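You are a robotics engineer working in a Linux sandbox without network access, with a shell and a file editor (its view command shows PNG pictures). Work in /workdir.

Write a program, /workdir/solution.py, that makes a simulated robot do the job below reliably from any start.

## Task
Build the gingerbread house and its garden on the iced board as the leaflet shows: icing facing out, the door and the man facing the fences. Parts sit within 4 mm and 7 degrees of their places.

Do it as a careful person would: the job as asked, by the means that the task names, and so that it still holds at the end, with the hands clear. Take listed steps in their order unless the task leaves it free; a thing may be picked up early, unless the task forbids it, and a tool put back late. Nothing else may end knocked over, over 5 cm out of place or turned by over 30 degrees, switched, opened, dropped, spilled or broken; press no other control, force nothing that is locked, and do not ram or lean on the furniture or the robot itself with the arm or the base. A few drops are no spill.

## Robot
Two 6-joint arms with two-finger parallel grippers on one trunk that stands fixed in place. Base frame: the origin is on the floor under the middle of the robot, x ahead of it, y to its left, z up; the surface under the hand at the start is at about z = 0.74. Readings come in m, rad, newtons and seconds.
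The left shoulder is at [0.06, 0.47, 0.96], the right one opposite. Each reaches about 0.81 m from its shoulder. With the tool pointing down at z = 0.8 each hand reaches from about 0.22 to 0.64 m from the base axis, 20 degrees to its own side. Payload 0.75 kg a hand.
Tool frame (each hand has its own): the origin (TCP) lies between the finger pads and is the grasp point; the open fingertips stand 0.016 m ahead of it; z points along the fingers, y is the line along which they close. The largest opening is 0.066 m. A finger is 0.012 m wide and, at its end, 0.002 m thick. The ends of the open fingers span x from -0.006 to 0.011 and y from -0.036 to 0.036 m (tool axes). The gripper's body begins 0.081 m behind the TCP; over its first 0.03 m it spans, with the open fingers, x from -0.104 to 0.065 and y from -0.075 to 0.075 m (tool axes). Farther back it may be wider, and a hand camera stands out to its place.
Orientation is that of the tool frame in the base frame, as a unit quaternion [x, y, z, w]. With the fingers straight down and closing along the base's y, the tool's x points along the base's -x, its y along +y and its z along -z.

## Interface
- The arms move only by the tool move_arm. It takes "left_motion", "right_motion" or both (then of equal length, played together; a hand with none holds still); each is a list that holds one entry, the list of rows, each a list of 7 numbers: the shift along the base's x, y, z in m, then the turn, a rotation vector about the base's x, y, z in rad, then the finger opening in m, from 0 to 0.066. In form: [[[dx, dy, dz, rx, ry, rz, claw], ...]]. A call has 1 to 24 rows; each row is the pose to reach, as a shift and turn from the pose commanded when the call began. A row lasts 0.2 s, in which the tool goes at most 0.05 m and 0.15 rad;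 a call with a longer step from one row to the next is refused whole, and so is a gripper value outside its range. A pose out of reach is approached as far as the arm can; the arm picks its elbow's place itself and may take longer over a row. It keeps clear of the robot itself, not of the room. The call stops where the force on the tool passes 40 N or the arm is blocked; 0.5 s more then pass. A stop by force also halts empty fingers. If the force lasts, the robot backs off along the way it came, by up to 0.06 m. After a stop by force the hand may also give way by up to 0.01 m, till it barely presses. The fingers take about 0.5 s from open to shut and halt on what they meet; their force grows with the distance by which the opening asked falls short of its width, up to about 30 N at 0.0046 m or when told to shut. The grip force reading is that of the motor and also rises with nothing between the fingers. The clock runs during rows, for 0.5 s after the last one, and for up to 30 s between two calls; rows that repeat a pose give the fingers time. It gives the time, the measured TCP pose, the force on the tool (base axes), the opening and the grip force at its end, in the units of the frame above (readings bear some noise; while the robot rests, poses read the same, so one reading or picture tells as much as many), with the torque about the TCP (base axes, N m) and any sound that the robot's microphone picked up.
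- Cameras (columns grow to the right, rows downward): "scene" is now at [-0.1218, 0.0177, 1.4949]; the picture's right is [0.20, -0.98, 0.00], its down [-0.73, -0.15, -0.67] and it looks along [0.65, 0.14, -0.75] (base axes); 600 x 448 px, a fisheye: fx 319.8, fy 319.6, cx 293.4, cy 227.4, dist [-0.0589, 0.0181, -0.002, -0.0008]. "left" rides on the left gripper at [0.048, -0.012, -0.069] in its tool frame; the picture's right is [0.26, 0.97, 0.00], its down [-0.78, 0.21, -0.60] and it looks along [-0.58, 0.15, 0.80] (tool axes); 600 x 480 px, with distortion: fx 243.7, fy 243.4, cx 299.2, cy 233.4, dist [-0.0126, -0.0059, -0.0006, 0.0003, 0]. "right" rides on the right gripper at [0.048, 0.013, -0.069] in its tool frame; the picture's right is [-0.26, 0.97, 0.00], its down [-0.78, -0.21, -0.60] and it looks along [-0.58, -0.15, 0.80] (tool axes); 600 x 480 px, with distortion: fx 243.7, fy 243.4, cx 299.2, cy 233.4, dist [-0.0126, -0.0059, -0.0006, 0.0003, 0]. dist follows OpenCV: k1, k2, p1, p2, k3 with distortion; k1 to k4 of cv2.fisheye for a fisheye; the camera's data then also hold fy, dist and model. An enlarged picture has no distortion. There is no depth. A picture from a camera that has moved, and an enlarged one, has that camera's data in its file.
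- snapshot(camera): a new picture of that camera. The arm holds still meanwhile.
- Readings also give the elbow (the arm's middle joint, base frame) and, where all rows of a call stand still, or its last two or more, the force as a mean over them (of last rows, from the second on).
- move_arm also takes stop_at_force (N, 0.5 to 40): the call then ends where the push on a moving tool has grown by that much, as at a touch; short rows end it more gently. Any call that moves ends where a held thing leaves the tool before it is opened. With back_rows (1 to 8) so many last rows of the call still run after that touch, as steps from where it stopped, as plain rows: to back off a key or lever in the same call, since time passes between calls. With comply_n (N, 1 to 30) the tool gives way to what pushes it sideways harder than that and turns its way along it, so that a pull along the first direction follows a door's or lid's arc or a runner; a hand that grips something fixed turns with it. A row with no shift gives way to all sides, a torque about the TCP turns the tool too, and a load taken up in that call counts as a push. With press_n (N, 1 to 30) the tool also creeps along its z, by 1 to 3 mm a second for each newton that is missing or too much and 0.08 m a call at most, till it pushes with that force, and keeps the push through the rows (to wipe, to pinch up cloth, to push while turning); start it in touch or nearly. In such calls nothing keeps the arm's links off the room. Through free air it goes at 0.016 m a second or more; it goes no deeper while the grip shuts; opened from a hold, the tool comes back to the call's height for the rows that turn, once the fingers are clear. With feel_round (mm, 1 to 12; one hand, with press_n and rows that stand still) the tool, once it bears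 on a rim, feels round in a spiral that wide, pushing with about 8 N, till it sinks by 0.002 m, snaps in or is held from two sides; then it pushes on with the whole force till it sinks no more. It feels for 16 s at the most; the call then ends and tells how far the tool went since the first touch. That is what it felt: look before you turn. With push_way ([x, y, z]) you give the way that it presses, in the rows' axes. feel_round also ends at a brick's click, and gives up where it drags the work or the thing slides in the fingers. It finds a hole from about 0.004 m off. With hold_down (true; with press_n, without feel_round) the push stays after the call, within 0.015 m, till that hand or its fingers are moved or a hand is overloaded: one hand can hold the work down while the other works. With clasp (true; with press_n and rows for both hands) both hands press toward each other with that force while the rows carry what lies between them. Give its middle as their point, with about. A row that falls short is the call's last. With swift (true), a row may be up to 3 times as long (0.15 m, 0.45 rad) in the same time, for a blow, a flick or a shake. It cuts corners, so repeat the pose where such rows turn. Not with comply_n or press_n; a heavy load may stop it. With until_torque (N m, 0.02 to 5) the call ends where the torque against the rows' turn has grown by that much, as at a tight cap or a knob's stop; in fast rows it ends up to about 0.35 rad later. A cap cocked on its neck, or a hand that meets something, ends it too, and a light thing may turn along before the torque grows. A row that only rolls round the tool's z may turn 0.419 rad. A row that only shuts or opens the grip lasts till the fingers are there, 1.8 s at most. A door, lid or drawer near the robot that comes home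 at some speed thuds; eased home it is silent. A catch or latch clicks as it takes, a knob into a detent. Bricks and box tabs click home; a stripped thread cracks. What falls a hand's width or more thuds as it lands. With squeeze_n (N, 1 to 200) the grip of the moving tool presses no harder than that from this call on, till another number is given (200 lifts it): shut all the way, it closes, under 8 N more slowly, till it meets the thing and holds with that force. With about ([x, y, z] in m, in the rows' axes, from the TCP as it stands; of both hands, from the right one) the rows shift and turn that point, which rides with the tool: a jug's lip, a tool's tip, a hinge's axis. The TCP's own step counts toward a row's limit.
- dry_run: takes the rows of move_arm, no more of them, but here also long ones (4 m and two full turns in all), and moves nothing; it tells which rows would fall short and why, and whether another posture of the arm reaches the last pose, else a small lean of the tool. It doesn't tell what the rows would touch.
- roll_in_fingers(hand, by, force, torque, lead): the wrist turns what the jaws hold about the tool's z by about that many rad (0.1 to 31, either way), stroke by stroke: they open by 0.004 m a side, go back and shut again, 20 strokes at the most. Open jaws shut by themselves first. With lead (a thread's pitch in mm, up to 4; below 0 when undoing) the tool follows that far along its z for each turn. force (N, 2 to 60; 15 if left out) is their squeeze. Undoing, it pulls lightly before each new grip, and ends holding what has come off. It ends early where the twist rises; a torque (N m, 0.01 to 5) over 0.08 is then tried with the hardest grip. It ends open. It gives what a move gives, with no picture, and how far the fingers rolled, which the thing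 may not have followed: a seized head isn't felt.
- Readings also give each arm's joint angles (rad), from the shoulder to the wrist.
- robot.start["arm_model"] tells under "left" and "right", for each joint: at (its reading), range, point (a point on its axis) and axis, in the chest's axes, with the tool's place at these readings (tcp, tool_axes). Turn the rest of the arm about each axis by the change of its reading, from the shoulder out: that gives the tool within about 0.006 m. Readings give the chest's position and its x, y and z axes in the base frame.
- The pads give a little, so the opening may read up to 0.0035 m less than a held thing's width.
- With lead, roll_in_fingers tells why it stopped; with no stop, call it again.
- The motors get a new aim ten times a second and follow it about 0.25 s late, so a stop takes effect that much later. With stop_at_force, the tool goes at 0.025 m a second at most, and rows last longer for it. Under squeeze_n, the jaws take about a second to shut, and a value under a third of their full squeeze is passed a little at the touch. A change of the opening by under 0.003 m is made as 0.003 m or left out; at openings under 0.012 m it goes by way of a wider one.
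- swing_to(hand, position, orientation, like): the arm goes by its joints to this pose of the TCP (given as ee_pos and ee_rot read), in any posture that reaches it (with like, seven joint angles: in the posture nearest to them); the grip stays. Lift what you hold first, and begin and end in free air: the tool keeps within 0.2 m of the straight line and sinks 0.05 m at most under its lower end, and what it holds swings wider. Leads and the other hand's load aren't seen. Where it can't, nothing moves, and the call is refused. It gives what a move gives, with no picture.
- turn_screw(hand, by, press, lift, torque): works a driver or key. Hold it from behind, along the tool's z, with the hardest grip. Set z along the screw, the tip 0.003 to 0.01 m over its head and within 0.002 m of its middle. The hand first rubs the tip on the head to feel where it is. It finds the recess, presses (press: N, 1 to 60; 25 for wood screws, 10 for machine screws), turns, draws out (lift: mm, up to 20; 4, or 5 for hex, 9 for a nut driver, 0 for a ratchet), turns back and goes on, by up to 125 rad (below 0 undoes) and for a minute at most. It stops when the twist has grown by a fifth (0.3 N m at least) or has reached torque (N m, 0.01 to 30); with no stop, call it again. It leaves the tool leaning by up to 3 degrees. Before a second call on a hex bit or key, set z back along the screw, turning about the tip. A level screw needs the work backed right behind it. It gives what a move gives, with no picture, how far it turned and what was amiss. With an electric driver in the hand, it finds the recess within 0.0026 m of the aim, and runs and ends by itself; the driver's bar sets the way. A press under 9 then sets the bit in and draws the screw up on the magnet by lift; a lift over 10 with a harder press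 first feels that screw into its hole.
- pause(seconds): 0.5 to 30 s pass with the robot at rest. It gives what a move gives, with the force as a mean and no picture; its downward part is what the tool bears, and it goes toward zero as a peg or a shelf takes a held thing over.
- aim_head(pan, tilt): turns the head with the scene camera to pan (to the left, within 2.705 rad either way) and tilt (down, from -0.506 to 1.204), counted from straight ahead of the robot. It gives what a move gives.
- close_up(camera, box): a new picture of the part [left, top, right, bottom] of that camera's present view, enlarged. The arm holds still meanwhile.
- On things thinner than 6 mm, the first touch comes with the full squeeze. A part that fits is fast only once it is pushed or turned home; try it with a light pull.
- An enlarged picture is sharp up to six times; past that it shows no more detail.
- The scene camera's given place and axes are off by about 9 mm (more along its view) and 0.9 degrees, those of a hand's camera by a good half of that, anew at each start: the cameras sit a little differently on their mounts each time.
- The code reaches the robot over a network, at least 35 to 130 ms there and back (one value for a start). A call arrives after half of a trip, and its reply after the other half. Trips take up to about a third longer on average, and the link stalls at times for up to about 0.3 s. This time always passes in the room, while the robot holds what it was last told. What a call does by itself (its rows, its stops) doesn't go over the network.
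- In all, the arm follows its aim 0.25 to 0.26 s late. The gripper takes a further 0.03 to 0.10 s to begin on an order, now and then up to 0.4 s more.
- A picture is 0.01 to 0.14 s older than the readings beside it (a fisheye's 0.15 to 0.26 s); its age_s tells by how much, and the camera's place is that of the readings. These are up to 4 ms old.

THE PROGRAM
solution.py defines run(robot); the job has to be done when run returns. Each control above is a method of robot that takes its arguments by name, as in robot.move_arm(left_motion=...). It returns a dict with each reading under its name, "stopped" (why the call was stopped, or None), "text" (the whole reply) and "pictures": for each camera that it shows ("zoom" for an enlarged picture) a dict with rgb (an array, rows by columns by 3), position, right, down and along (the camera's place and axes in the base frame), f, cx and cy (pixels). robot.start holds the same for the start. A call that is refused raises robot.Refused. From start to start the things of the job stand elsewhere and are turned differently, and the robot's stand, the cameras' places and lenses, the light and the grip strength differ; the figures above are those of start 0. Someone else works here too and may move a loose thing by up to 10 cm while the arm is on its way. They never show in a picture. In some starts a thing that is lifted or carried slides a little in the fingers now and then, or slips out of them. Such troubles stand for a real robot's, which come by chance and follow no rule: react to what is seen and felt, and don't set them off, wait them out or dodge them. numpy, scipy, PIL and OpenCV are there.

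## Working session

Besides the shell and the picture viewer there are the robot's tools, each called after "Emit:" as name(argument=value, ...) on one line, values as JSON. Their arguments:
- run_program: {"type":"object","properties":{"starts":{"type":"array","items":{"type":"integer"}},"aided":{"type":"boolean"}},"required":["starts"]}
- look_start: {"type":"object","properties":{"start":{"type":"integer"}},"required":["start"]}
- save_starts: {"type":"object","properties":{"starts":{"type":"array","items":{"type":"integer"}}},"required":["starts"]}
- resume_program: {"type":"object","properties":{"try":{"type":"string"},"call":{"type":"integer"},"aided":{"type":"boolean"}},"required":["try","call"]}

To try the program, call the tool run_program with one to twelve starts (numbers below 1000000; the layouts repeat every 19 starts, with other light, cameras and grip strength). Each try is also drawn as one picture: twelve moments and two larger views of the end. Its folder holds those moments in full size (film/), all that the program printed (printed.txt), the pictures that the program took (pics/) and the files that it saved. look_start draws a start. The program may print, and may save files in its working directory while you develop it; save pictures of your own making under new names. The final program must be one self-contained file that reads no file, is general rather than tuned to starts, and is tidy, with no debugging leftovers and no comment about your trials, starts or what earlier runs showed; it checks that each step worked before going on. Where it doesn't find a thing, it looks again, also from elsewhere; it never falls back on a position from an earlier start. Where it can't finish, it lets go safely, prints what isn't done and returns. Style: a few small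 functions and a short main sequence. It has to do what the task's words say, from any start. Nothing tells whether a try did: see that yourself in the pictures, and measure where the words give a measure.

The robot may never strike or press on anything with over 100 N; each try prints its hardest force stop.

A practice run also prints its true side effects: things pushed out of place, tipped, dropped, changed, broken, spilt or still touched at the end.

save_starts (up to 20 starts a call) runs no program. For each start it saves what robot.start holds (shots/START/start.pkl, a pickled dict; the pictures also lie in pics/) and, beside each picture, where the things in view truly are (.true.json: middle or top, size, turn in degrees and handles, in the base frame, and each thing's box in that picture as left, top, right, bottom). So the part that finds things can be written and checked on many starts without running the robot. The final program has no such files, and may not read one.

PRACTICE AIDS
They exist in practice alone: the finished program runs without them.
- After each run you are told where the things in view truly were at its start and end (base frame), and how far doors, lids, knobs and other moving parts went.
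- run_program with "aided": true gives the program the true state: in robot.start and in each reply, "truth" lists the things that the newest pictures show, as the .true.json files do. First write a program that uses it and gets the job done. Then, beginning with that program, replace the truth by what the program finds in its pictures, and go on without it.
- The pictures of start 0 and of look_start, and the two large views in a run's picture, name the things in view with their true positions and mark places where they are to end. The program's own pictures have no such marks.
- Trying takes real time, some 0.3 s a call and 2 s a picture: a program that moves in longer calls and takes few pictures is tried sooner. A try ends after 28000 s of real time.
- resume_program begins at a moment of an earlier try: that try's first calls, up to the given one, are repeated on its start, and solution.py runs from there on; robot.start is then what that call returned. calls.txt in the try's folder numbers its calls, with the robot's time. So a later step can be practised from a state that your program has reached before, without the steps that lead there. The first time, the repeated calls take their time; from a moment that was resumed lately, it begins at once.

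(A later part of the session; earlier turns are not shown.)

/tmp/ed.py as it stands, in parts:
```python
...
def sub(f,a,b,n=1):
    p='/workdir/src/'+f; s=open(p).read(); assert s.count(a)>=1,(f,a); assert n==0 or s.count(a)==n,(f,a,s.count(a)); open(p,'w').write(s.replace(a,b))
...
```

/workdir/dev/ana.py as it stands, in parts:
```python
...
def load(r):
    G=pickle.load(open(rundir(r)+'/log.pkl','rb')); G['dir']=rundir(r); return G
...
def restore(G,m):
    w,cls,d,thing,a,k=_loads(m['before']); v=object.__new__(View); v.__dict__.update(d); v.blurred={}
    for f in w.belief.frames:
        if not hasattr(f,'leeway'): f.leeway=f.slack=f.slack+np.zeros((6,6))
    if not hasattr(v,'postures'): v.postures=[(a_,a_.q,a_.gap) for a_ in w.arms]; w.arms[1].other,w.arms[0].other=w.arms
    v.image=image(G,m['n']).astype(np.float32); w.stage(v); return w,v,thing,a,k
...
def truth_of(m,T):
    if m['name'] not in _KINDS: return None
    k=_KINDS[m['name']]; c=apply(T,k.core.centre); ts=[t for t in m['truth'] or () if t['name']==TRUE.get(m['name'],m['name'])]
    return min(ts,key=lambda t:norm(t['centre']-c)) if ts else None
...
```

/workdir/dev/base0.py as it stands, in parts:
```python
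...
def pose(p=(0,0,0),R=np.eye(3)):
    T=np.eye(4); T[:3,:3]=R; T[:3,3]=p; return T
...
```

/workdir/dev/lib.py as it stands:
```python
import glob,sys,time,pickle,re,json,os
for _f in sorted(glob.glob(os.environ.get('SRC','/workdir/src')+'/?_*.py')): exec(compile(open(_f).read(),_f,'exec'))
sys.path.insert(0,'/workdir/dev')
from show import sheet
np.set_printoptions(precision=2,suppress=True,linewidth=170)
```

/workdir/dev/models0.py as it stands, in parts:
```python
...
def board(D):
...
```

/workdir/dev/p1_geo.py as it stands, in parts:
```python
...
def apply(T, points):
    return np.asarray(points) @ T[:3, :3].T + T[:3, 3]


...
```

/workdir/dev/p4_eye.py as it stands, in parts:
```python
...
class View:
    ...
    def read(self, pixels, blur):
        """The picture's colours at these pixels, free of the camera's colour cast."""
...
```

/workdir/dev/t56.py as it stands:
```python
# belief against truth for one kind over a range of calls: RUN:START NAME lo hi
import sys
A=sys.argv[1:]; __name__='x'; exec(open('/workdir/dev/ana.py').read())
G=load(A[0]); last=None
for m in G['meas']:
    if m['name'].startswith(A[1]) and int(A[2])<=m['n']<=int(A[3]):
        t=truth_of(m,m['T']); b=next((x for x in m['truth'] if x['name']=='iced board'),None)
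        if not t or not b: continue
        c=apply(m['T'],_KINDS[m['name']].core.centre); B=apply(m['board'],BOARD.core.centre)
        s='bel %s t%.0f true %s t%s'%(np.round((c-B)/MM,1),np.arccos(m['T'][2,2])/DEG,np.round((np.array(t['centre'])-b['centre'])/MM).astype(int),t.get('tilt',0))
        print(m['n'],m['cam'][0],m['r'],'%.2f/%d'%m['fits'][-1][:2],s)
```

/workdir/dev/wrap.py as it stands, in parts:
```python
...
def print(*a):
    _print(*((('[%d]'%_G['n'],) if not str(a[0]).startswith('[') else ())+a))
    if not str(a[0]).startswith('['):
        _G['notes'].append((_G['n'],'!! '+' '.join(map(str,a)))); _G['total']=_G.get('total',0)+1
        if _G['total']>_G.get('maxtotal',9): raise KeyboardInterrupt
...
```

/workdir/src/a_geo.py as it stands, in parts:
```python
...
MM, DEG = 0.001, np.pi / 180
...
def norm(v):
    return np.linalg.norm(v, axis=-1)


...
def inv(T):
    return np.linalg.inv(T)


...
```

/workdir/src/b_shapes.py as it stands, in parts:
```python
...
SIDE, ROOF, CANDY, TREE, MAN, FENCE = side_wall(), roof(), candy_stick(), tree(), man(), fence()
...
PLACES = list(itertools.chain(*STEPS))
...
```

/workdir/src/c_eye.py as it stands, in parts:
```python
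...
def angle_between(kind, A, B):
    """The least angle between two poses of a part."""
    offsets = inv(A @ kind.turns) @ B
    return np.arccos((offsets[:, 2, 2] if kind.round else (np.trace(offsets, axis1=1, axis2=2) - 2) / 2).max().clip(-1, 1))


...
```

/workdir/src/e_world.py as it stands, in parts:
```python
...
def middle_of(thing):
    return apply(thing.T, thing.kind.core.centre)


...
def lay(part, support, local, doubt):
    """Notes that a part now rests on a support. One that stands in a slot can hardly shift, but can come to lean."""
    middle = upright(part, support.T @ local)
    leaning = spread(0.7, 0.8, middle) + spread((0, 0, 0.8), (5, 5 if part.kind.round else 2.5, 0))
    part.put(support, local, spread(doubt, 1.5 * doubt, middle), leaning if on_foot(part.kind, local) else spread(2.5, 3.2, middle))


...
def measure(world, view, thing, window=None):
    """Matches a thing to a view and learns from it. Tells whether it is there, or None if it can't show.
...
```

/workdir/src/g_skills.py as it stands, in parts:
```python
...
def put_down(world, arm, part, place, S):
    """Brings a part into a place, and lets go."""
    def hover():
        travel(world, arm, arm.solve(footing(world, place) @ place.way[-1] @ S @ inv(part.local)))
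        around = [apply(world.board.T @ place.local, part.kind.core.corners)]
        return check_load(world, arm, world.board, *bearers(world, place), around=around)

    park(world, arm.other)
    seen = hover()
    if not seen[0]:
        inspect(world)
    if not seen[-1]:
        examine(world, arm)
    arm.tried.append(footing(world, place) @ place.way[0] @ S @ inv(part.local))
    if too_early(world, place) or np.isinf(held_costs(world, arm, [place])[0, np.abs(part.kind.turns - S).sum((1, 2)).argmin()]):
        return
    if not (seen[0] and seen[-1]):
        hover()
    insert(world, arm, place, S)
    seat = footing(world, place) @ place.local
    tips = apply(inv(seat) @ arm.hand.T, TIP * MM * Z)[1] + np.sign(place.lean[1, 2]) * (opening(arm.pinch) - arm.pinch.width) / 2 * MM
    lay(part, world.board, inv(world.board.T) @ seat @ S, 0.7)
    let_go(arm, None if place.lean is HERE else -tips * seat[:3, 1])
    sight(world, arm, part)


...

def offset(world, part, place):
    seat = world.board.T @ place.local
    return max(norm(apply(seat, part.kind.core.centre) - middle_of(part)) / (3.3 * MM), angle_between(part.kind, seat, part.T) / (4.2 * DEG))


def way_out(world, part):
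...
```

```bash
cd /workdir; sed -n 1,280p src/b_shapes.py
```

```text
# ---------------------------------------------------------------- the kit (mm; x to the right, y to the back, z up)

WALL, CLOTH, PLATE, ICING = (170, 165, 155), (88, 113, 136), (200, 203, 205), (236, 228, 214)
BISCUIT, WOOD, WAFER, COCOA = (178, 104, 55), (205, 165, 108), (200, 170, 100), (80, 45, 25)
RED, YELLOW, GREEN, BLUE = (180, 36, 42), (215, 168, 30), (45, 130, 48), (45, 95, 180)
PINK, PAPER, DARK, BLACK = (238, 175, 190), (205, 203, 197), (45, 32, 30), (42, 42, 42)
SPINS = turn(2, np.arange(0, 360, 15) * DEG)
LYING = turn(0, -90 * DEG)

# Where a part can be gripped: the point between the pads, the line along which they close, the width there,
# how far the fingertips reach past the point, how much worse this grip is than the best, by how many degrees
# the hand comes askew (the part squares up with the pads as it is lifted), and the force, which mustn't dent it.
Pinch = namedtuple('Pinch', 'point axis width depth cost skew squeeze', defaults=(0, 5))


class Kind:
    """body: its pieces; icing: pieces that only show; turns: the turns that leave it the same; rests: how a part
    can be laid down. A thing without pinches is steady: it always stands level on the table."""

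    def __init__(self, name, body, icing=(), pinches=(), turns=HERE[None], rests=(LYING, HERE)):
        self.name, self.pinches, self.turns, self.steady = name, pinches, turns, not pinches
        self.core, self.look = Solid(body), Solid([*body, *icing])
        self.round = len(turns) >= len(SPINS)
        self.rests = [pose([*-apply(T, self.core.centre)[:2], -apply(T, self.core.corners)[:, 2].min()]) @ T for T in rests]


def socket(x, y, half_x, base, colour, floor, half_y=4, wall=5.5, height=12.4):
    """A slot: four walls that are chamfered inside at the top, and its floor."""
    profile = (0.5, 0), (0.5, height - 2.4), (3, height), (0.5 + wall, height), (0.5 + wall, 0)
    corners = (1, 1), (1, -1), (-1, -1), (-1, 1), (1, 1)
    walls = [[(x + i * (half_x + out), y + j * (half_y + out), base + z) for out, z in profile for i, j in pair]
             for pair in itertools.pairwise(corners)]
    bottom = box(x - half_x - 0.5, x + half_x + 0.5, y - half_y - 0.5, y + half_y + 0.5, base - 1, base + 0.5)
    return [(points, colour) for points in walls] + [(bottom, floor)]


def sweet(x, y, z, r, colour):
    return lathe(x, y, [(0.8 * r, z), (r, z + 0.2 * r), (0.75 * r, z + 0.42 * r), (0.3 * r, z + 0.56 * r)], 12), colour


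def stud(x, z, r, colour):
    """A sweet on a part's front."""
    return sweet(x, z, 4.1, r, colour)[0][:, [0, 2, 1]] * (1, -1, 1), colour


def piping(path, r=1.3, colour=ICING):
    """A line of icing on a part's front."""
    section = (1, 0), (1, 0.5), (0.45, 1.1), (-0.45, 1.1), (-1, 0.5), (-1, 0)
    lines = [(a, b, unit(b - a)[::-1] * (r, -r)) for a, b in itertools.pairwise(np.array(path, float))]
    return [([(p[0] + s * n[0], -4 - h * r, p[1] + s * n[1]) for p in (a, b) for s, h in section], colour)
            for a, b, n in lines]


def by_faces(middle, points):
    """Pinches across a flat part's faces; they are the better, the nearer they lie over its middle."""
    return [Pinch((side * x, 0, z), Y, 8, 7, 0.02 * x + 0.01 * abs(z - middle))
            for x, z in points for side in ((1, -1) if x else (1,))]


def by_edges(x, z, axis, width, cost):
    return [Pinch((x, 0, z), axis, width, depth, cost + extra) for depth, extra in ((7, 0), (2, 1))]


def iced_board():
    def bevelled(x, y0, y1, z0, z1, bevel):
        return np.vstack([box(-x, x, y0, y1, z0, z1 - bevel), box(bevel - x, x - bevel, y0 + bevel, y1 - bevel, z0, z1)])

    body = [(bevelled(149.8, -111.8, 111.8, 0, 11.8, 1.2), PLATE), (bevelled(46.5, -6.5, 76.5, 11.8, 26.6, 2.5), ICING)]
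    body += socket(0, 35, 55, 12, ICING, DARK, 50, 7, 14.5) + socket(0, -58, 14, 12, ICING, DARK)
    for side in 1, -1:
        body += socket(side * 115, 60, 9, 12, ICING, DARK) + socket(side * 50, -94, 28, 12, ICING, DARK)
        body += [(lathe(side * 112, -40, [(13.6, 11.8), (7.9, 30.7)]), GREEN)]
    icing = [(s * ribbon + (0, 0, 5.2), RED) for s in (1, -1) for ribbon in (box(149.9, 150.7, -108, 108, -4, 4), box(-146, 146, 111.9, 112.7, -4, 4))]
    icing += [sweet(x, y, 11.8, 4.1, colour) for x, y, colour in
              ((-6, -78, RED), (5, -86, GREEN), (-5, -95, YELLOW), (5, -104, BLUE), (4, -40, PINK))]
    return Kind('iced board', body, icing)


def stand(name, half_x, half_y, slots, more=()):
    sockets = [piece for kind, x, y in slots for piece in socket(x, y, half_width(kind), 10, WOOD, (110, 80, 50))]
    return Kind(name, [(box(-half_x, half_x, -half_y, half_y, 0, 10), WOOD), *sockets, *more])


def half_width(kind):
    """Half the width of a flat part's foot."""
    return kind.core.corners[kind.core.corners[:, 2] < MM, 0].max() / MM


def gable(name, icing):
    down, out = unit([1, -1]), unit([1, 1])
    foot = np.array([0, APEX]) + PEG * down
    peg = slab([foot + s * w * down + h * out for w, h in ((6.4, -1), (6.4, 8), (4.8, 11.7)) for s in (1, -1)])
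    body = [slab([*both_sides([(55, 0), (55, APEX - 55)]), (0, APEX)]), *mirrored(peg)]
    border = piping([(-50.3, 18.2), (-50.3, 64.4), (0, 113.7), (50.3, 64.4), (50.3, 18.2)])
    pinches = by_faces(75, [(0, 104), (0, 78), (26, 78), (42, 54), (42, 28), (0, 12), (30, 12)])
    pinches += [Pinch((s * (foot[0] + h), 0, foot[1] + h), unit([s, 0, -1]), 13, depth, cost, squeeze=10)
                for s in (1, -1) for h, depth, cost in ((3.5, 7, 15.5), (3.5, 2.5, 15), (5, 2.5, 15.5))]
    return Kind(name, [(points, BISCUIT) for points in body], border + icing, pinches)


def door_gable():
    icing = [(slab([(15.2, 17.6), *arc(0, 48.5, 15.2, 0, 180, 8), (-15.2, 17.6)], -4.6, -3.9), RED)]
    icing += piping([(16.2, 18.2), *arc(0, 48.5, 16.2, 0, 180, 8), (-16.2, 18.2)]) + piping(arc(0, 86.8, 8, n=10), 1.8, GREEN)
    icing += [stud(x, 29 + 14.1 * k, 3.9, colour) for x in (33, -33) for k, colour in enumerate((YELLOW, GREEN, PINK))]
    return gable('door gable', icing)


def window_gable():
    icing = piping(arc(0, 58.6, 18)) + piping([(-18, 58.6), (18, 58.6)], 1.1) + piping([(0, 40.6), (0, 76.6)], 1.1)
    return gable('window gable', icing + [stud(0, 58.6, 3.6, YELLOW)] + [stud(x, 27, 3.9, BLUE) for x in (-30, -10, 10, 30)])


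def side_wall():
    icing = [(box(x - 11, x + 11, -4.3, -3.9, 23, 47), YELLOW) for x in (-19, 19)]
    for x, k in itertools.product((-19, 19), (-1, 0, 1)):
        icing += piping([(x - 11, 35 + 12 * k), (x + 11, 35 + 12 * k)], 1) + piping([(x + 11 * k, 23), (x + 11 * k, 47)], 1)
    pinches = by_faces(45, [(0, 50), (0, 34), (10, 56), (21, 56), (31, 55), (31, 28), (0, 12)])
    pinches += [pinch for x in (0, 25, -25) for pinch in by_edges(x, 31.5, Z, 63, 5 + abs(x) / 8)]
    return Kind('side wall', [(box(-41, 41, -4, 4, 0, 63), BISCUIT)], icing, pinches)


def tree():
    tiers = [(23.9, 18), (11.2, 40.3)], [(18.6, 40.3), (7.5, 60.7)], [(12.7, 60.7), (0.8, 85)]
    body = [(slab(both_sides(outline)), BISCUIT) for outline in ([(9, 0), (9, 18)], *tiers)]
    icing = [(slab(both_sides([(max(x - 1.1, 0.1), min(z, 83)) for x, z in tier]), -4.4, 4.4), GREEN) for tier in tiers]
    icing += [stud(x, z, 2.3, colour) for x, z, colour in ((-1, 65, RED), (5, 46, PINK), (-7, 29, YELLOW), (11, 24, RED))]
    pinches = by_faces(48, [(0, 64), (0, 47), (0, 28), (10, 25), (0, 10)]) + by_edges(0, 9, X, 18, 3) + by_edges(0, 41, X, 36, 5)
    return Kind('tree', body, icing, pinches)


def man():
    outlines = (both_sides([(14, 0), (14, 8.5), (11, 35)]), arc(0, 58.3, 10.7)[1:],
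                both_sides([(21.8, 35), (23, 44.7), (11, 46.8), (4, 48.8)]))
    icing = [stud(0, 24.8 + 8.1 * k, 2.5, colour) for k, colour in enumerate((RED, GREEN, RED))]
    icing += [stud(x, 60.6, 1.6, ICING) for x in (-4, 4)] + piping(arc(0, 57.3, 5.5, 205, 335, 3), 1)
    pinches = by_faces(45, [(0, 58), (0, 41), (14, 40), (0, 16)])
    pinches += by_edges(0, 58.3, X, 21, 0.8) + by_edges(0, 41, X, 46, 1.2) + by_edges(0, 24, X, 24, 2)
    return Kind('man', [(slab(outline), BISCUIT) for outline in outlines], icing, pinches)


def fence():
    body = [box(-28, 28, -4, 4, 0, 30.2), *(slab([(x - 7, 30.2), (x + 7, 30.2), (x, 42)]) for x in (-21, -7, 7, 21))]
    icing = [(box(-26.4, 26.4, -4.2, 4.2, z - 1.9, z + 1.9), COCOA) for z in (19.4, 28.7)]
    pinches = by_faces(25, [(0, 25), (7, 27), (19, 26), (0, 10)]) + by_edges(0, 21, X, 56, 2)
    return Kind('fence', [(points, WAFER) for points in body], icing, pinches, SPINS[::12])


def roof():
    plate = mirrored(box(7.8, 47.5, -66, 66, 0, 8)) + [box(-7.8, 7.8, *y, 0, 8) for y in ((-66, -51), (-41, 41), (51, 66))]
    body = [(points, BISCUIT) for points in plate] + [(lathe(0, 0, [(10.9, 8), (10.9, 25.5), (9, 27.5)]), PINK)]
    icing = [sweet(s * 31, s * (2.5 - k) * 20.6, 8, 3.5, (YELLOW, GREEN, RED)[k % 3]) for s in (1, -1) for k in range(6)]
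    pinches = [Pinch((0, 0, 20), T[:3, 0], 22, 7, 0) for T in SPINS[:12]]
    pinches += [Pinch((x, y, 4), Z, 8, 6, 4) for x, y in ((36, 0), (24, 57), (-24, 57))]
    return Kind('roof', body, icing, pinches, SPINS[::12], [HERE])


def lollipop(name, colour):
    head = lathe(0, 0, [(r, BALL + z) for r, z in arc(0, 0, 11.4, -80, 80, 8)], 16)
    body = [(head, colour), (lathe(0, 0, [(12.3, 61.2), (12.3, 65.6)], 16), colour),
            (lathe(0, 0, [(1.1, 0), (2.2, 1.8), (2.2, 63)], 12), ICING)]
    pinches = [Pinch((0, 0, BALL), rot(Y * slant * DEG) @ X, 24, 5, abs(slant) / 25) for slant in range(-54, 55, 18)]
    return Kind(name, body, (), pinches, SPINS, [turn(0, 81 * DEG)])


def candy_stick():
    pinches = [Pinch((0, 0, z), X, 13, 3.5, 0.03 * z) for z in (0, 22, 45)]
    body = [(lathe(0, 0, [(6.5, -63), (6.5, 63)]), (215, 208, 200))]
    return Kind('candy stick', body, (), pinches, np.vstack([SPINS, SPINS @ turn(0, np.pi)]), [LYING])


def candy_rest():
    blocks = [p for y in (-45, 45) for p in mirrored(slab([(0, 0), (16, 0), (16, 13), (6.6, 13), (0, 10)], y - 4, y + 4))]
    return Kind('candy rest', [(points, WOOD) for points in (box(-16, 16, -51.4, 51.4, 0, 4), *blocks)])


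def leaflet():
    sheet = apply(turn(0, -LEAN * DEG), box(-210, 210, 0, 2, 0, 303))
    return Kind('leaflet', [(sheet, PAPER)])


APEX, PEG, BALL, LEAN = 120.8, 48, 63.4, 29
GABLES = DOOR, WINDOW = door_gable(), window_gable()
SIDE, ROOF, CANDY, TREE, MAN, FENCE = side_wall(), roof(), candy_stick(), tree(), man(), fence()
LOLLIES = RED_LOLLY, YELLOW_LOLLY = lollipop('red lollipop', RED), lollipop('yellow lollipop', YELLOW)
WALL_SLOTS = (SIDE, 0, -105), (SIDE, 0, -35), (DOOR, 0, 35), (WINDOW, 0, 105)
TRIM_SLOTS = (FENCE, -42, -85), (FENCE, 42, -85), (MAN, 0, 0), (TREE, -42, 85), (TREE, 42, 85)
HOLDERS = [(lathe(x, 0, [(8.9, 10), (8.9, 26.4)]), WOOD) for x in (-64, 64)]
BOARD, LEAFLET = iced_board(), leaflet()

# The things that hold parts at first, with their parts.
STANDS = {
    stand('wall stand', 66, 125, WALL_SLOTS): [(kind, at(x, y, 10.5)) for kind, x, y in WALL_SLOTS],
    stand('trimmings stand', 88, 110, TRIM_SLOTS, HOLDERS): [(kind, at(x, y, 10.5)) for kind, x, y in TRIM_SLOTS],
    candy_rest(): [(CANDY, at(z=18.5) @ LYING)],
}
LOOSE = ROOF, ROOF, *LOLLIES

# A part's place on the board, and the way into it: the poses through which it comes, from the one in which it is
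# let go back to the first. One that is let go leaning has a cost, and a lean: about where the hand would have it,
# if it still held it after pushing it upright.
Place = namedtuple('Place', 'kind local way lean cost', defaults=(HERE, 0))


def straight(kind, local, depth, way=Z):
    """A place that a part enters by a straight way, `depth` mm of it in touch."""
    return Place(kind, local, np.array([at(*way * height) @ local for height in (0, depth + 3, depth + 28)]))


def slot(kind, x, y, yaw=0):
    return straight(kind, at(x, y, 12.5, yaw), 14)


def between_gables(side):
    """A wall comes in from the side, askew. Its leading end is brought against one gable; then the other end fits."""
    local = at(side * 51, 35, 12.5, side * 90)
    return Place(SIDE, local, local @ [HERE, at(z=18), at(2.5, 0, 34), at(2.5, -8, 35, 8), at(-4, -8, 35, 8), at(-4, -25, 43, 8)])


def on_pegs(side):
    local = at(0, 35, 12.5 + APEX) @ turn(1, side * 45 * DEG) @ at(side * PEG)
    return straight(ROOF, local, 12, local[:3, 2])


def in_gumdrop(kind, side):
    return straight(kind, at(side * 112, -40, 13), 18)


def leanings(place):
    """The ways to fill a place. A wall that the hand can't reach upright is set into its groove leaning outward
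    or inward; the opened fingers then push it upright, and it slides home."""
    yield place
    for angle in (6, 11, 16) if place.kind is SIDE else (4, -4, 8, -8, 12, -12) if place.kind in GABLES else ():
        rise, tilt, height = 0.62 * abs(angle), turn(0, angle * DEG), 49 if place.kind is SIDE else 84
        way = np.array([place.way[0] @ at(z=rise), *place.way[1:]]) @ tilt
        lean = at(0, 3.5 * np.sign(angle), height + rise) @ tilt @ at(z=-height)
        yield place._replace(way=way, lean=lean, cost=1 + abs(angle) * height / 270)


STEPS = [
    [slot(WINDOW, 0, 81, 180), slot(DOOR, 0, -11)],
    [between_gables(-1), between_gables(1)],
    [on_pegs(1), on_pegs(-1)],
    [straight(CANDY, at(0, 35, 12.5 + APEX + 8) @ LYING, 6)],
    [slot(TREE, -115, 60), slot(TREE, 115, 60), in_gumdrop(RED_LOLLY, -1), in_gumdrop(YELLOW_LOLLY, 1)],
    [slot(MAN, 0, -58), slot(FENCE, -50, -94), slot(FENCE, 50, -94)],
]
PLACES = list(itertools.chain(*STEPS))
YARD = straight(ROOF, at(0, -81, 24.4, 90), 5)  # a roof can lie on the empty front sockets


# ---------------------------------------------------------------- the robot's shape (mm)

TIP = 16.4


def finger_middle(z):
    """The tool's x of the fingers' middle line at the tool's z."""
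    return 3.6 + 0.104 * (z - TIP)


@functools.cache
def fingers(gap, sections=2):
    stations = (TIP, 4.8, -0.6, 2.6), (-33.5, 19.3, 5.2, 25.4), (-48, 23.5, 6.2, 27), (-60, 24, 7.9, 27)
    rings = [[(finger_middle(z) + s * half, gap / 2 + y, z) for y in faces for s in (1, -1)] for z, half, *faces in stations]
    return Solid([(np.vstack(part) * (1, side, 1), BLACK) for part in (rings[:2], rings[1:])[:sections] for side in (1, -1)])


def palm(side):
    pieces = (box(-22, 22, -76, 76, -104, -75), box(-20, 20, -45, 45, -76, -60), box(-40, 24, -45, 45, -140, -104),
              box(-118, -40, -24, 24, -142, -93), box(-38, 38, -42, 42, -215, -140))
    camera = box(20, 66, -12 * side - 10, -12 * side + 10, -104, -72)
    return Solid([(points, BLACK) for points in pieces]), Solid([(camera, BLACK)])


FOREARM = Solid([(box(-38, 38, -44, 44, -30, 310), BLACK)])
UPPER_ARM = Solid([(np.vstack([box(-40, 40, -50, 50, 0, 300), box(40, 95, -50, 50, 260, 335)]), BLACK)])
TRUNK = Solid([(points, BLACK) for points in (box(-200, 180, -620, 620, 700, 837),
                                              *(lathe(60, y, [(100, 835), (65, 1000)], 8) for y in (-470, 470)))])
```

```bash
cd /workdir; cat src/e_world.py
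```

```text
# ---------------------------------------------------------------- looking and finding

GROUND = Solid([(box(100, 1300, -1100, 1100, 700, TABLE / MM - 1), CLOTH)])
WINDOW_SIZE = spread(5, 6)  # how far off a pose may be that was found by its colours


class World:
    def __init__(self, robot):
        self.robot, self.belief, self.table = robot, Belief(), GROUND
        self.arms = Arm(robot, self.belief, 'left', 1), Arm(robot, self.belief, 'right', -1)
        self.arms[1].other, self.arms[0].other = self.arms
        self.scene = Frame(self.belief)
        self.scene.name, self.scene.gains, self.lenses = 'scene', [np.ones(3)], robot.start['pictures']
        self.things, self.misses, self.jams = [], Counter(), 0
        self.board, self.leaflet = self.add(BOARD), self.add(LEAFLET)
        self.stands = [self.add(kind) for kind in STANDS]
        for stand in self.stands:
            for kind, local in STANDS[stand.kind]:
                lay(self.add(kind), stand, local, 0.4)
        self.loose = [self.add(kind) for kind in LOOSE]

    def add(self, kind):
        self.things.append(Frame(self.belief, kind=kind))
        return self.things[-1]

    def present(self):
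        """The things whose places are known."""
        return [thing for thing in self.things if thing.known and (thing.parent is None or thing.parent.known)]

    def carried_by(self, thing):
        return [other for other in self.things if other.parent is thing and other.known]

    def holder(self, part):
        return next((arm for arm in self.arms if arm.load is part), None)

    def obstacles(self, *but, arms=()):
        things = [(thing.kind.core, thing.T) for thing in self.present() if thing not in but]
        return [(GROUND, HERE), (TRUNK, HERE), *things, *(body for arm in arms for body in arm.bodies(arm.q, arm.gap))]

    def stage(self, view):
        """Tells a view where its camera and all things are believed to be."""
        view.T, view.solids = view.camera.T, {thing: (thing.kind.look, thing.T) for thing in self.present()}
        view.solids.update(table=(self.table, HERE), trunk=(TRUNK, HERE))
        for arm, q, gap in view.postures:
            bodies = arm.bodies(q, gap)
            view.solids.update({(arm, k): body for k, body in enumerate(bodies[:1] if view.camera is arm.camera else bodies)})
            view.solids[arm.hand] = fingers(round(gap), 1), bodies[0][1]

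    def picture(self, camera, points, margin=0.0):
        """A view that is enlarged on these points and `margin` metres around them."""
        lens = self.lenses[camera.name]
        size, p = np.array(lens['rgb'].shape[1::-1]), apply(inv(camera.T), points)
        angle = np.arctan2(norm(p[:, :2]), p[:, 2]).clip(max=1.25)
        radius = angle * (1 + lens['dist'][0] * angle ** 2) if lens.get('model') == 'fisheye' else np.tan(angle)
        pixels = unit(p[:, :2]) * radius[:, None] * lens['f'] + (lens['cx'], lens['cy'])
        rim = 6 + margin * lens['f'] / norm(p).mean()
        low, high = (pixels.min(0) - rim).clip(0, size), (pixels.max(0) + rim).clip(0, size)
        half = ((high - low) / 2).clip(max(45, (high - low).max() / 4, 0.11 * lens['f'] / norm(p).mean()), size / 2)
        middle = ((low + high) / 2).clip(half, size - half)
        reply = self.robot.close_up(camera=camera.name, box=[int(v) for v in (*(middle - half), *(middle + half))])
        view = View(reply['pictures']['zoom'], camera, self.arms)
        self.stage(view)
        view.balance()
        return view


def corners(*things):
    return np.vstack([apply(thing.T, thing.kind.core.corners) for thing in things])


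def middle_of(thing):
    return apply(thing.T, thing.kind.core.centre)


def on_foot(kind, local):
    return kind not in (ROOF, CANDY) and local[2, 2] > 0.9


def upright(thing, T):
    """The frame at the middle of a thing at T that has the base's axes, as seen from the thing."""
    return pose(thing.kind.core.corners.mean(0), T[:3, :3].T)


def lay(part, support, local, doubt):
    """Notes that a part now rests on a support. One that stands in a slot can hardly shift, but can come to lean."""
    middle = upright(part, support.T @ local)
    leaning = spread(0.7, 0.8, middle) + spread((0, 0, 0.8), (5, 5 if part.kind.round else 2.5, 0))
    part.put(support, local, spread(doubt, 1.5 * doubt, middle), leaning if on_foot(part.kind, local) else spread(2.5, 3.2, middle))


def evidence(doubt, information, pull):
    """How well a prior of this covariance explains a measurement, as a logarithm."""
    mix = np.eye(6) + information @ doubt
    return (pull @ doubt @ np.linalg.solve(mix, pull) - np.linalg.slogdet(mix)[1]) / 2


def search_room(world, view, thing, window=None, leeway=1):
    """The covariance of the twist over which a thing is sought in a view."""
    prior = world.belief.between(view.camera, thing)[1] + leeway * thing.leeway + spread(0.3, 0.2)
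    return prior if window is None else inv(inv(prior) + inv(window))


def soften(view, thing, match):
    """The information and the pull of a match, less what the model's own faults and missed marks take from them."""
    centre = view.solids[thing][0].centre
    sight = apply(inv(thing.T), view.T[:3, 3]) - centre
    bias = spread((0.05, 0.05, 0.15 * norm(sight) / max(match.size, 1) / MM), 0.1, pose(centre, axes(sight, (0.3, 0.9, 0.1))))
    if thing.kind and thing.kind.round:
        bias += spread(0, (0, 0, 1000))
    keep = min(1, match.share / 0.75) ** 4 * inv(np.eye(6) + match.information @ bias)
    return keep @ match.information, keep @ match.pull


def measure(world, view, thing, window=None):
    """Matches a thing to a view and learns from it. Tells whether it is there, or None if it can't show.
    It counts as moved only where enough of it shows and that matches clearly better."""
    def moved(match):
        news = soften(view, thing, match)
        return evidence(doubt + thing.leeway, *news) > evidence(doubt, *news) + 2

    for last in False, True:
        world.stage(view)
        H, doubt = world.belief.between(view.camera, thing)
        rivals = [fit(view, thing, thing.T, room := search_room(world, view, thing, window))]
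        if moved(rivals[0]):
            rivals.append(fit(view, thing, thing.T, search_room(world, view, thing, window, 0)))
        may_lean = thing.parent is world.board and on_foot(thing.kind, thing.local) and room[3, 3] > (4 * DEG) ** 2
        if may_lean and rivals[0].count >= 60 and max(rival.share for rival in rivals) < 0.7:
            leaning = (fit(view, thing, thing.T, room, turn(0, angle * DEG)) for angle in (-8, 8))
            rivals += [rival for rival in leaning if rival.share > 0.75]
        match = max(rivals, key=lambda rival: rival.share - (0.04 if rival.count >= 60 else 1) * moved(rival))
        if match.count < 30 or match.share < 0.5:
            return None if match.count < 60 else False
        if moved(match):
            world.belief.P[thing.index, thing.index] += thing.leeway
        centre = view.solids[thing][0].centre
        last = last or (norm(apply(nudge(match.twist), centre) - centre) < 3 * MM and norm(match.twist[3:]) < 2 * DEG)
        information, pull = soften(view, thing, match)
        world.belief.update(H, information, pull, last)
        if last:
            thing.leeway = 0.05 * thing.slack + np.linalg.solve(np.eye(6) + thing.leeway @ information, thing.leeway)
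            return True


def look(world, camera, *things, around=()):
    """Takes a picture of the last of these things and measures them all. Tells of each whether it is there."""
    doubt = world.belief.between(camera, things[-1])[1]
    margin = 12 * MM + 2 * np.sqrt(np.trace(doubt[:3, :3]))
    view = world.picture(camera, np.vstack([corners(things[-1]), *around]), margin)
    return [measure(world, view, thing) for thing in things]


def try_poses(world, view, thing, poses, put):
    """Puts a thing at the one of these poses that matches the view best; tells whether it is there."""
    def share(T):
        put(thing, T)
        world.stage(view)
        return fit(view, thing, thing.T, search_room(world, view, thing, WINDOW_SIZE)).share

    put(thing, max(poses, key=share) if len(poses) > 1 else poses[0])
    return bool(measure(world, view, thing, WINDOW_SIZE))


def put_loose(thing, T):
    doubt = ((80, 80, 0.3), (0.1, 0.1, 20)) if thing.kind.steady else (6, 8)
    thing.put(None, T, spread(*doubt, upright(thing, T)), spread((3, 3, 0), (0, 0, 3), upright(thing, T)))


def seek(world, wide, thing, tries=3):
    """Seeks a steady thing, with what it carries, in a wide view and in close-ups of the likeliest spots."""
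    group = [(thing.kind.look, HERE), *((part.kind.look, part.local) for part in world.carried_by(thing))]
    thing.known = False
    world.stage(wide)
    search = Search(wide, group, 2)
    for spot in itertools.islice(search.spots(world.table), tries):
        view = world.picture(wide.camera, spot[None], 1.5 * search.radius)
        poses = Search(view, group, 3).poses(spot)
        thing.known = bool(poses) and try_poses(world, view, thing, poses, put_loose)
        if thing.known:
            return True
    return False


def support_for(views, part, T):
    """How much of its edges' length speaks for a part's being at T."""
    for view in views:
        view.solids[part] = part.kind.look, T
    matches = [fit(view, part, T, spread(4, 6, upright(part, T))) for view in views]
    return sum((match.share - 0.6) * match.length for match in matches)


def overview(world):
    """A view of the whole table from the head; the table's outline is taken from it."""
    view = world.picture(world.scene, np.array([(0.22, y, TABLE) for y in (-0.72, 0, 0.72)] + [(0.85, 0, 1.1)]))
    pixels = view.grid(2)
    ground, seen = view.ground(pixels), view.read(pixels, 1.5) * view.gain
    middle = seen[(np.abs(ground[..., :2] - (0.55, 0)) < (0.25, 0.55)).all(-1)]
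    blueness = np.log((middle[:, 2] + 20) / (middle[:, 0] + 20))
    view.gain = np.median(middle[blueness > np.quantile(blueness, 0.6)], 0) / CLOTH
    world.scene.gains = [view.gain] * 9
    cloth = (alike(seen / view.gain, CLOTH) > 0.6) & (tint(seen / view.gain)[2] > 250)
    _, labels, sizes, _ = cv2.connectedComponentsWithStats(cv2.erode(cloth.astype(np.uint8), np.ones((3, 3))))
    top = ground[np.isin(labels, np.flatnonzero(sizes[:, 4] > 0.1 * sizes[1:, 4].max())[1:]), :2] / MM
    top[top[:, 0] < 245, 0] = 185  # the trunk hides the strip next to it
    outline = cv2.approxPolyDP(cv2.convexHull(top.astype(np.float32)), 8, True)[:, 0]
    world.table = Solid([([(x, y, TABLE / MM - z) for x, y in outline for z in (0, 25)], CLOTH)])
    return view
```

```bash
cd /workdir/dev; for s in 171 178 180 190 191 192 193 194 195 196 197 203 204 207; do timeout 100 python t56.py 024:$s candy 300 2000 2>/dev/null | tail -1 | sed "s/^/$s /"; done; ls ../runs | tail -30
```

```text
180 893 s True 0.96/219 bel [ 34.3  -0.3 125.6] t91 true [ 34   0 125] t90
190 776 s True 0.97/237 bel [ 35.4  -0.2 126.1] t89 true [ 36   0 125] t90
191 829 s True 0.95/232 bel [ 35.   -0.6 125.9] t90 true [ 34  -1 125] t90
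192 718 s True 0.97/247 bel [ 35.   -0.3 126. ] t90 true [ 35  -1 125] t90
193 789 s True 0.98/247 bel [ 33.   -0.7 124.6] t91 true [ 31  -1 125] t90
194 816 s True 0.97/245 bel [ 34.9  -0.3 125.7] t91 true [ 35   0 125] t90
195 773 s True 0.97/240 bel [ 35.8   0.3 126. ] t90 true [ 35   0 125] t90
196 793 s True 0.97/248 bel [ 35.2  -0.4 125.8] t91 true [ 35   0 125] t90
197 832 s True 0.98/246 bel [ 34.7  -0.3 125.6] t89 true [ 34   0 125] t90
203 833 s True 0.97/254 bel [ 34.7  -0.6 125.6] t90 true [ 35  -1 125] t90
204 877 s True 0.97/239 bel [ 34.8  -0.3 125.9] t90 true [ 34  -1 125] t90
207 760 s True 0.97/237 bel [ 35.1   0.1 125.9] t90 true [ 35   0 125] t90
019_start162
019_start164
019_start165
019_start166
019_start167
019_start168
020_start171
020_start178
020_start180
021_start171
021_start178
021_start180
022_start171
022_start178
022_start180
023_start171
023_start178
023_start180
024_start180
024_start190
024_start191
024_start192
024_start193
024_start194
024_start195
024_start196
024_start197
024_start203
024_start204
024_start207
```

```bash
cd /workdir/dev; cat t52.py; echo -----; cat t54.py; echo ----; cat wrap.py; echo ----; cat smoke.py
```

```text
# why a fallen part has no grip: RUN:START:CK:NAME
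import sys
args=sys.argv[1:]; __name__='x'; exec(open('/workdir/dev/ana.py').read())
def fallen(a):
    r,s,n,name=a.split(':'); G=load(r+':'+s); w=_loads(G['cks'][int(n)][1])
    for arm in w.arms: arm.q=arm.home.copy(); arm.correct(0); arm.load=None
    return w,next(t for t in w.things if t.kind.name.startswith(name) and t.parent is None and (t.kind is not ROOF))
for a in args:
    w,part=fallen(a); g=grips_of(part.kind); way=way_out(w,part); print(a,part.T[:3,3],'up',part.T[:3,2],'normal',part.T[:3,1])
    for arm in w.arms:
        hands=(part.T@part.kind.turns[:,None]@g.poses).reshape(-1,4,4); P=g.pinches*len(part.kind.turns); gaps=np.tile(g.gaps,len(part.kind.turns))
        c=grip_costs(w,part,way,arm,g.poses,g.gaps).ravel()
        q=arm.solve(np.array([hands,hands@BACK,*(T@inv(part.T)@hands for T in way[1:])])); ok=np.isfinite(strain(q).max(0))
        rows=[]
        for k in np.flatnonzero(ok):
            r=[room_of(arm,q[j,k,None],gaps[k],w.obstacles(part),0.02)[0]/MM for j in range(len(q))]
            rows.append((min(r[0],r[1]-5),k,r))
        print('  ',arm.name,'reach',ok.sum(),'free',np.isfinite(c).sum(),'%.1f'%c.min())
        for m,k,r in sorted(rows,key=lambda x:-x[0])[:3]: print('     ',np.round(P[k].point),'w',P[k].width,'d',P[k].depth,'z',hands[k][:3,2],np.round(r,1))
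-----
# shove plans: RUN:START:CK:NAME
import sys
A=sys.argv[1:]; sys.argv=sys.argv[:1]; exec(open('/workdir/dev/t52.py').read())
for a in A:
    w,part=fallen(a); print(a,part.T[:3,3],'up',part.T[:3,2],'normal',part.T[:3,1])
    print('   near:',[(t.kind.name[:8],np.round(t.T[:2,3],2),round(clearance(part.kind.core,part.T[None],[(t.kind.core,t.T)],0.06)[0]/MM)) for t in w.present() if t is not part and clearance(part.kind.core,part.T[None],[(t.kind.core,t.T)],0.06)[0]<0.05])
    place=next(p for p in itertools.chain(*STEPS) if p.kind is part.kind)
    for k in range(5):
        t=time.time(); step=plan(w,part,place)
        if not step: print('   none %.0fs'%(time.time()-t)); break
        print('  ',step[0].__name__,step[1].name,'%.0fs'%(time.time()-t),end=' ')
        if step[0] is not shove: print(); break
        H=part.T@step[3]; print('shift',step[4][:3,3],'hand',H[:3,3],'z',H[:3,2])
        part.local=step[5]; step[1].tried.append(H); print('      -> mid',middle_of(part),'up',part.T[:3,2])
----
_G=dict(calls=[],meas=[],cks={},notes=[],n=0,truth=None,t=0)
def _say(*a): print('[%d]'%_G['n'],*a); _G['notes'].append((_G['n'],' '.join(map(str,a))))
class _Robot:
    def __init__(s,r): s.r=r; s.start=r.start; s.Refused=r.Refused
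    def __getattr__(s,name):
        def call(**kw):
            _G['n']+=1
            try: o=getattr(s.r,name)(**kw)
            except s.Refused as e: _G['calls'].append((_G['n'],name,kw,dict(refused=str(e)))); raise
            _G['truth']=o.get('truth',_G['truth']); _G['t']=o.get('time',_G['t'])
            _G['calls'].append((_G['n'],name,kw,{k:({c:{a:b for a,b in p.items() if a!='rgb'} for c,p in v.items()} if k=='pictures' else v) for k,v in o.items()}))
            return o
        return call
def _name(t): return t.kind.name if t.kind else 'fingers'
_picture=World.picture
def _pic(w,*a,**k):
    v=_picture(w,*a,**k); v.n=_G['n']; return v
World.picture=_pic
_measure=measure
def measure(w,view,thing,*a,**k):
    before=_dumps((w,view.__class__,{x:y for x,y in view.__dict__.items() if x not in('blurred','solids')},thing,a,k)) if _G.get('full',1) else None
    _G['fits']=[]; t0=time.process_time(); T0=thing.T.copy()
    r=_measure(w,view,thing,*a,**k)
    _G['meas'].append(dict(n=view.n,name=_name(thing),cam=view.camera.name,r=r,fits=list(_G['fits']),before=before,T0=T0,T=thing.T.copy(),camT=view.camera.T.copy(),
        board=w.board.T.copy(),truth=_G['truth'],cpu=time.process_time()-t0,held=bool(w.holder(thing))))
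    return r
_fit=fit
def fit(*a,**k):
    m=_fit(*a,**k); _G.setdefault('fits',[]).append((m.share,m.count,m.twist)); return m
def _ck(w,tag): _G['cks'][_G['n']]=(tag,_dumps(w))
_plan=plan
def plan(w,part,place):
    _ck(w,'plan '+part.kind.name); step=_plan(w,part,place)
    if step: _G['notes'].append((_G['n'],'%s %s %s'%(step[0].__name__,step[1].name,part.kind.name)))
    return step
_get_ready=get_ready
def get_ready(w):
    _G['w']=w
    if not _G.get('resumed'): _get_ready(w); _ck(w,'ready')
_World=World
_run=run
def _main(robot): _run(robot)
def _resume(run_dir,n):
    _G.update(resumed=pickle.load(open(f'/workdir/runs/{run_dir}/log.pkl','rb'))['cks'][n][1],n=n) if isinstance(run_dir,str) else _G.update(resumed=base64.b64decode(run_dir),n=n)
def World(robot):
    return _loads(_G['resumed'],robot) if _G.get('resumed') else _World(robot)
_print=print
def print(*a):
    _print(*((('[%d]'%_G['n'],) if not str(a[0]).startswith('[') else ())+a))
    if not str(a[0]).startswith('['):
        _G['notes'].append((_G['n'],'!! '+' '.join(map(str,a)))); _G['total']=_G.get('total',0)+1
        if _G['total']>_G.get('maxtotal',9): raise KeyboardInterrupt
def run(robot):
    t0=time.time(); np.set_printoptions(precision=2,suppress=True,linewidth=200)
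    _G['start']={k:v for k,v in robot.start.items() if k!='pictures'}
    try: _main(_Robot(robot))
    except KeyboardInterrupt: _print('too many troubles')
    except BaseException: _print(traceback.format_exc()[-700:])
    w=_G.pop('w',None)
    if w: _ck(w,'end')
    _print('calls %d sim %.0f s real %.0f s cpu %.0f s'%(_G['n'],_G['t'],time.time()-t0,time.process_time()))
    pickle.dump(_G,open('log.pkl','wb'))
----
# replays the first calls of a recorded run through the built solution.py
import sys,runpy,os
__name__='x'; exec(open('/workdir/dev/ana.py').read())
G=load(sys.argv[1] if sys.argv[1:] else '14:37'); image(G,6); G['calls']=G['calls'][:int(sys.argv[2]) if sys.argv[2:] else 16]
os.chdir('/tmp')
try: runpy.run_path('/workdir/solution.py')['run'](Replay(G))
except Replay.End as e: print('replay ended',e)
```

```bash
cd /workdir/dev; grep -n "^def \|^class " ana.py; sed -n '/^def again/,/^def /p;/^def redo/,/^def /p;/^def restore/,/^def /p' ana.py
```

```text
2:def rundir(r):
5:def load(r):
7:def image(G,n):
14:def restore(G,m):
20:def overlay(v,things,im=None,reach=3):
28:def line(i,m):
47:class Replay:
61:def truth_of(m,T):
65:def board_error(G):
def restore(G,m):
    w,cls,d,thing,a,k=_loads(m['before']); v=object.__new__(View); v.__dict__.update(d); v.blurred={}
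    for f in w.belief.frames:
        if not hasattr(f,'leeway'): f.leeway=f.slack=f.slack+np.zeros((6,6))
    if not hasattr(v,'postures'): v.postures=[(a_,a_.q,a_.gap) for a_ in w.arms]; w.arms[1].other,w.arms[0].other=w.arms
    v.image=image(G,m['n']).astype(np.float32); w.stage(v); return w,v,thing,a,k
def overlay(v,things,im=None,reach=3):
```

```bash
cd /workdir/dev; cat > t80.py <<'EOF'
# candy after release: measured with a wider prior
import sys
A=sys.argv[1:]; __name__='x'; exec(open('/workdir/dev/ana.py').read())
for a in A:
    G=load(a); out=[]
    ms=[m for m in G['meas'] if m['name']=='candy stick' and not m['held'] and m['T'][2,3]>0.85][:2]
    for m in ms:
        for d in (None,2,3):
            w,v,thing,aa,k=restore(G,m)
            if d: lay(thing,w.board,[p for p in PLACES if p.kind is CANDY][0].local@inv(pose(R=[p for p in PLACES if p.kind is CANDY][0].local[:3,:3]))@pose(R=thing.local[:3,:3]),d)
            r=measure(w,v,thing)
            out.append('%s%s %s'%(m['cam'][0],d or '',np.round((middle_of(thing)-middle_of(w.board))/MM,1)))
    t=truth_of(m,m['T']); b=next((x for x in m['truth'] if x['name']=='iced board'),None)
    print(a,*out,'true',np.round((np.array(t['centre'])-b['centre'])/MM))
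EOF
timeout 500 python t80.py 24:193 24:191 24:190 24:180 24:195 24:204 2>&1 | tail -20
```

```text
24:193 r [ 33.5  -0.8 125.1] r2 [ 32.9  -1.1 124.7] r3 [ 32.7  -1.1 124.7] s [ 33.1  -0.7 124.8] s2 [ 33.2  -0.8 124.2] s3 [ 33.4  -0.7 124.5] true [ 32.  -1. 125.]
24:191 r [ 35.1  -0.6 125.9] r2 [ 35.1  -0.9 125.8] r3 [ 35.1  -1.  125.7] s [ 35.1  -0.5 125.9] s2 [ 35.1  -0.5 126. ] s3 [ 35.1  -0.5 126. ] true [ 35.  -1. 125.]
24:190 r [ 35.1  -0.6 125.9] r2 [ 35.6  -0.9 125.7] r3 [ 36.5  -1.  125.4] s [ 35.3  -0.4 126. ] s2 [ 35.5  -0.2 126.3] s3 [ 35.6  -0.2 126.3] true [ 36.   0. 125.]
24:180 r [ 34.4  -0.5 125.9] r2 [ 33.4  -0.9 125.8] r3 [ 33.3  -0.9 125.8] s [ 34.4  -0.5 125.8] s2 [ 34.6   0.  125.4] s3 [ 34.5  -0.  125.3] true [ 34.   0. 125.]
24:195 l [ 35.6   0.4 125.8] l2 [ 36.2   0.7 125.7] l3 [ 36.3   0.7 125.6] s [ 35.7   0.2 125.9] s2 [ 35.5   0.1 126.3] s3 [ 35.6   0.1 126.3] true [ 36.   0. 125.]
24:204 r [ 34.8  -0.2 125.9] r2 [ 34.7  -0.4 125.9] r3 [ 34.7  -0.4 125.9] s [ 34.8  -0.4 126. ] s2 [ 34.9  -0.4 125.9] s3 [ 34.8  -0.4 125.9] true [ 35.  -1. 125.]
```

```bash
cd /workdir; timeout 60 python - <<'EOF'
exec(open('/tmp/ed.py').read())
sub('g_skills','''    lay(part, world.board, inv(world.board.T) @ seat @ S, 0.7)
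''','''    lay(part, world.board, inv(world.board.T) @ seat @ S, 2 if part.kind is CANDY else 0.7)
''')
sub('g_skills','''def offset(world, part, place):
    seat = world.board.T @ place.local
    return max(norm(apply(seat, part.kind.core.centre) - middle_of(part)) / (3.3 * MM), angle_between(part.kind, seat, part.T) / (4.2 * DEG))
''','''def offset(world, part, place):
    """The candy stick is allowed less: it can slide along the ridge, and only its ends show that."""
    seat, allowed = world.board.T @ place.local, 2.5 * MM if part.kind is CANDY else 3.3 * MM
    return max(norm(apply(seat, part.kind.core.centre) - middle_of(part)) / allowed, angle_between(part.kind, seat, part.T) / (4.2 * DEG))
''')
EOF
cat /tmp/ed.py; diff -r src old/src_9; cd dev; timeout 100 python ana.py 024:180 ls 100 330 | grep '#' | cut -c1-150
```

```text
import re
def sub(f,a,b,n=1):
    p='/workdir/src/'+f; s=open(p).read(); assert s.count(a)>=1,(f,a); assert n==0 or s.count(a)==n,(f,a,s.count(a)); open(p,'w').write(s.replace(a,b))
def cut(f,a,b,new):
    p='/workdir/src/'+f; s=open(p).read(); i=s.index(a); j=s.index(b,i) if b else len(s); open(p,'w').write(s[:i]+new+s[j:])
#102 hand_over left window gable
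#120 put_down right window gable
#142 pick_up left door gable
#156 put_down left door gable
#185 pick_up left side wall
#195 put_down left side wall
#226 !! no grip gets the side wall to its place
#234 !! no grip gets the side wall to its place
#238 pick_up left side wall
#249 hand_over left side wall
#266 put_down right side wall
#297 pick_up right side wall
#313 put_down right side wallTraceback (most recent call last):
  File "<stdin>", line 2, in <module>
  File "<string>", line 3, in sub
FileNotFoundError: [Errno 2] No such file or directory: '/workdir/src/g_skills'
```

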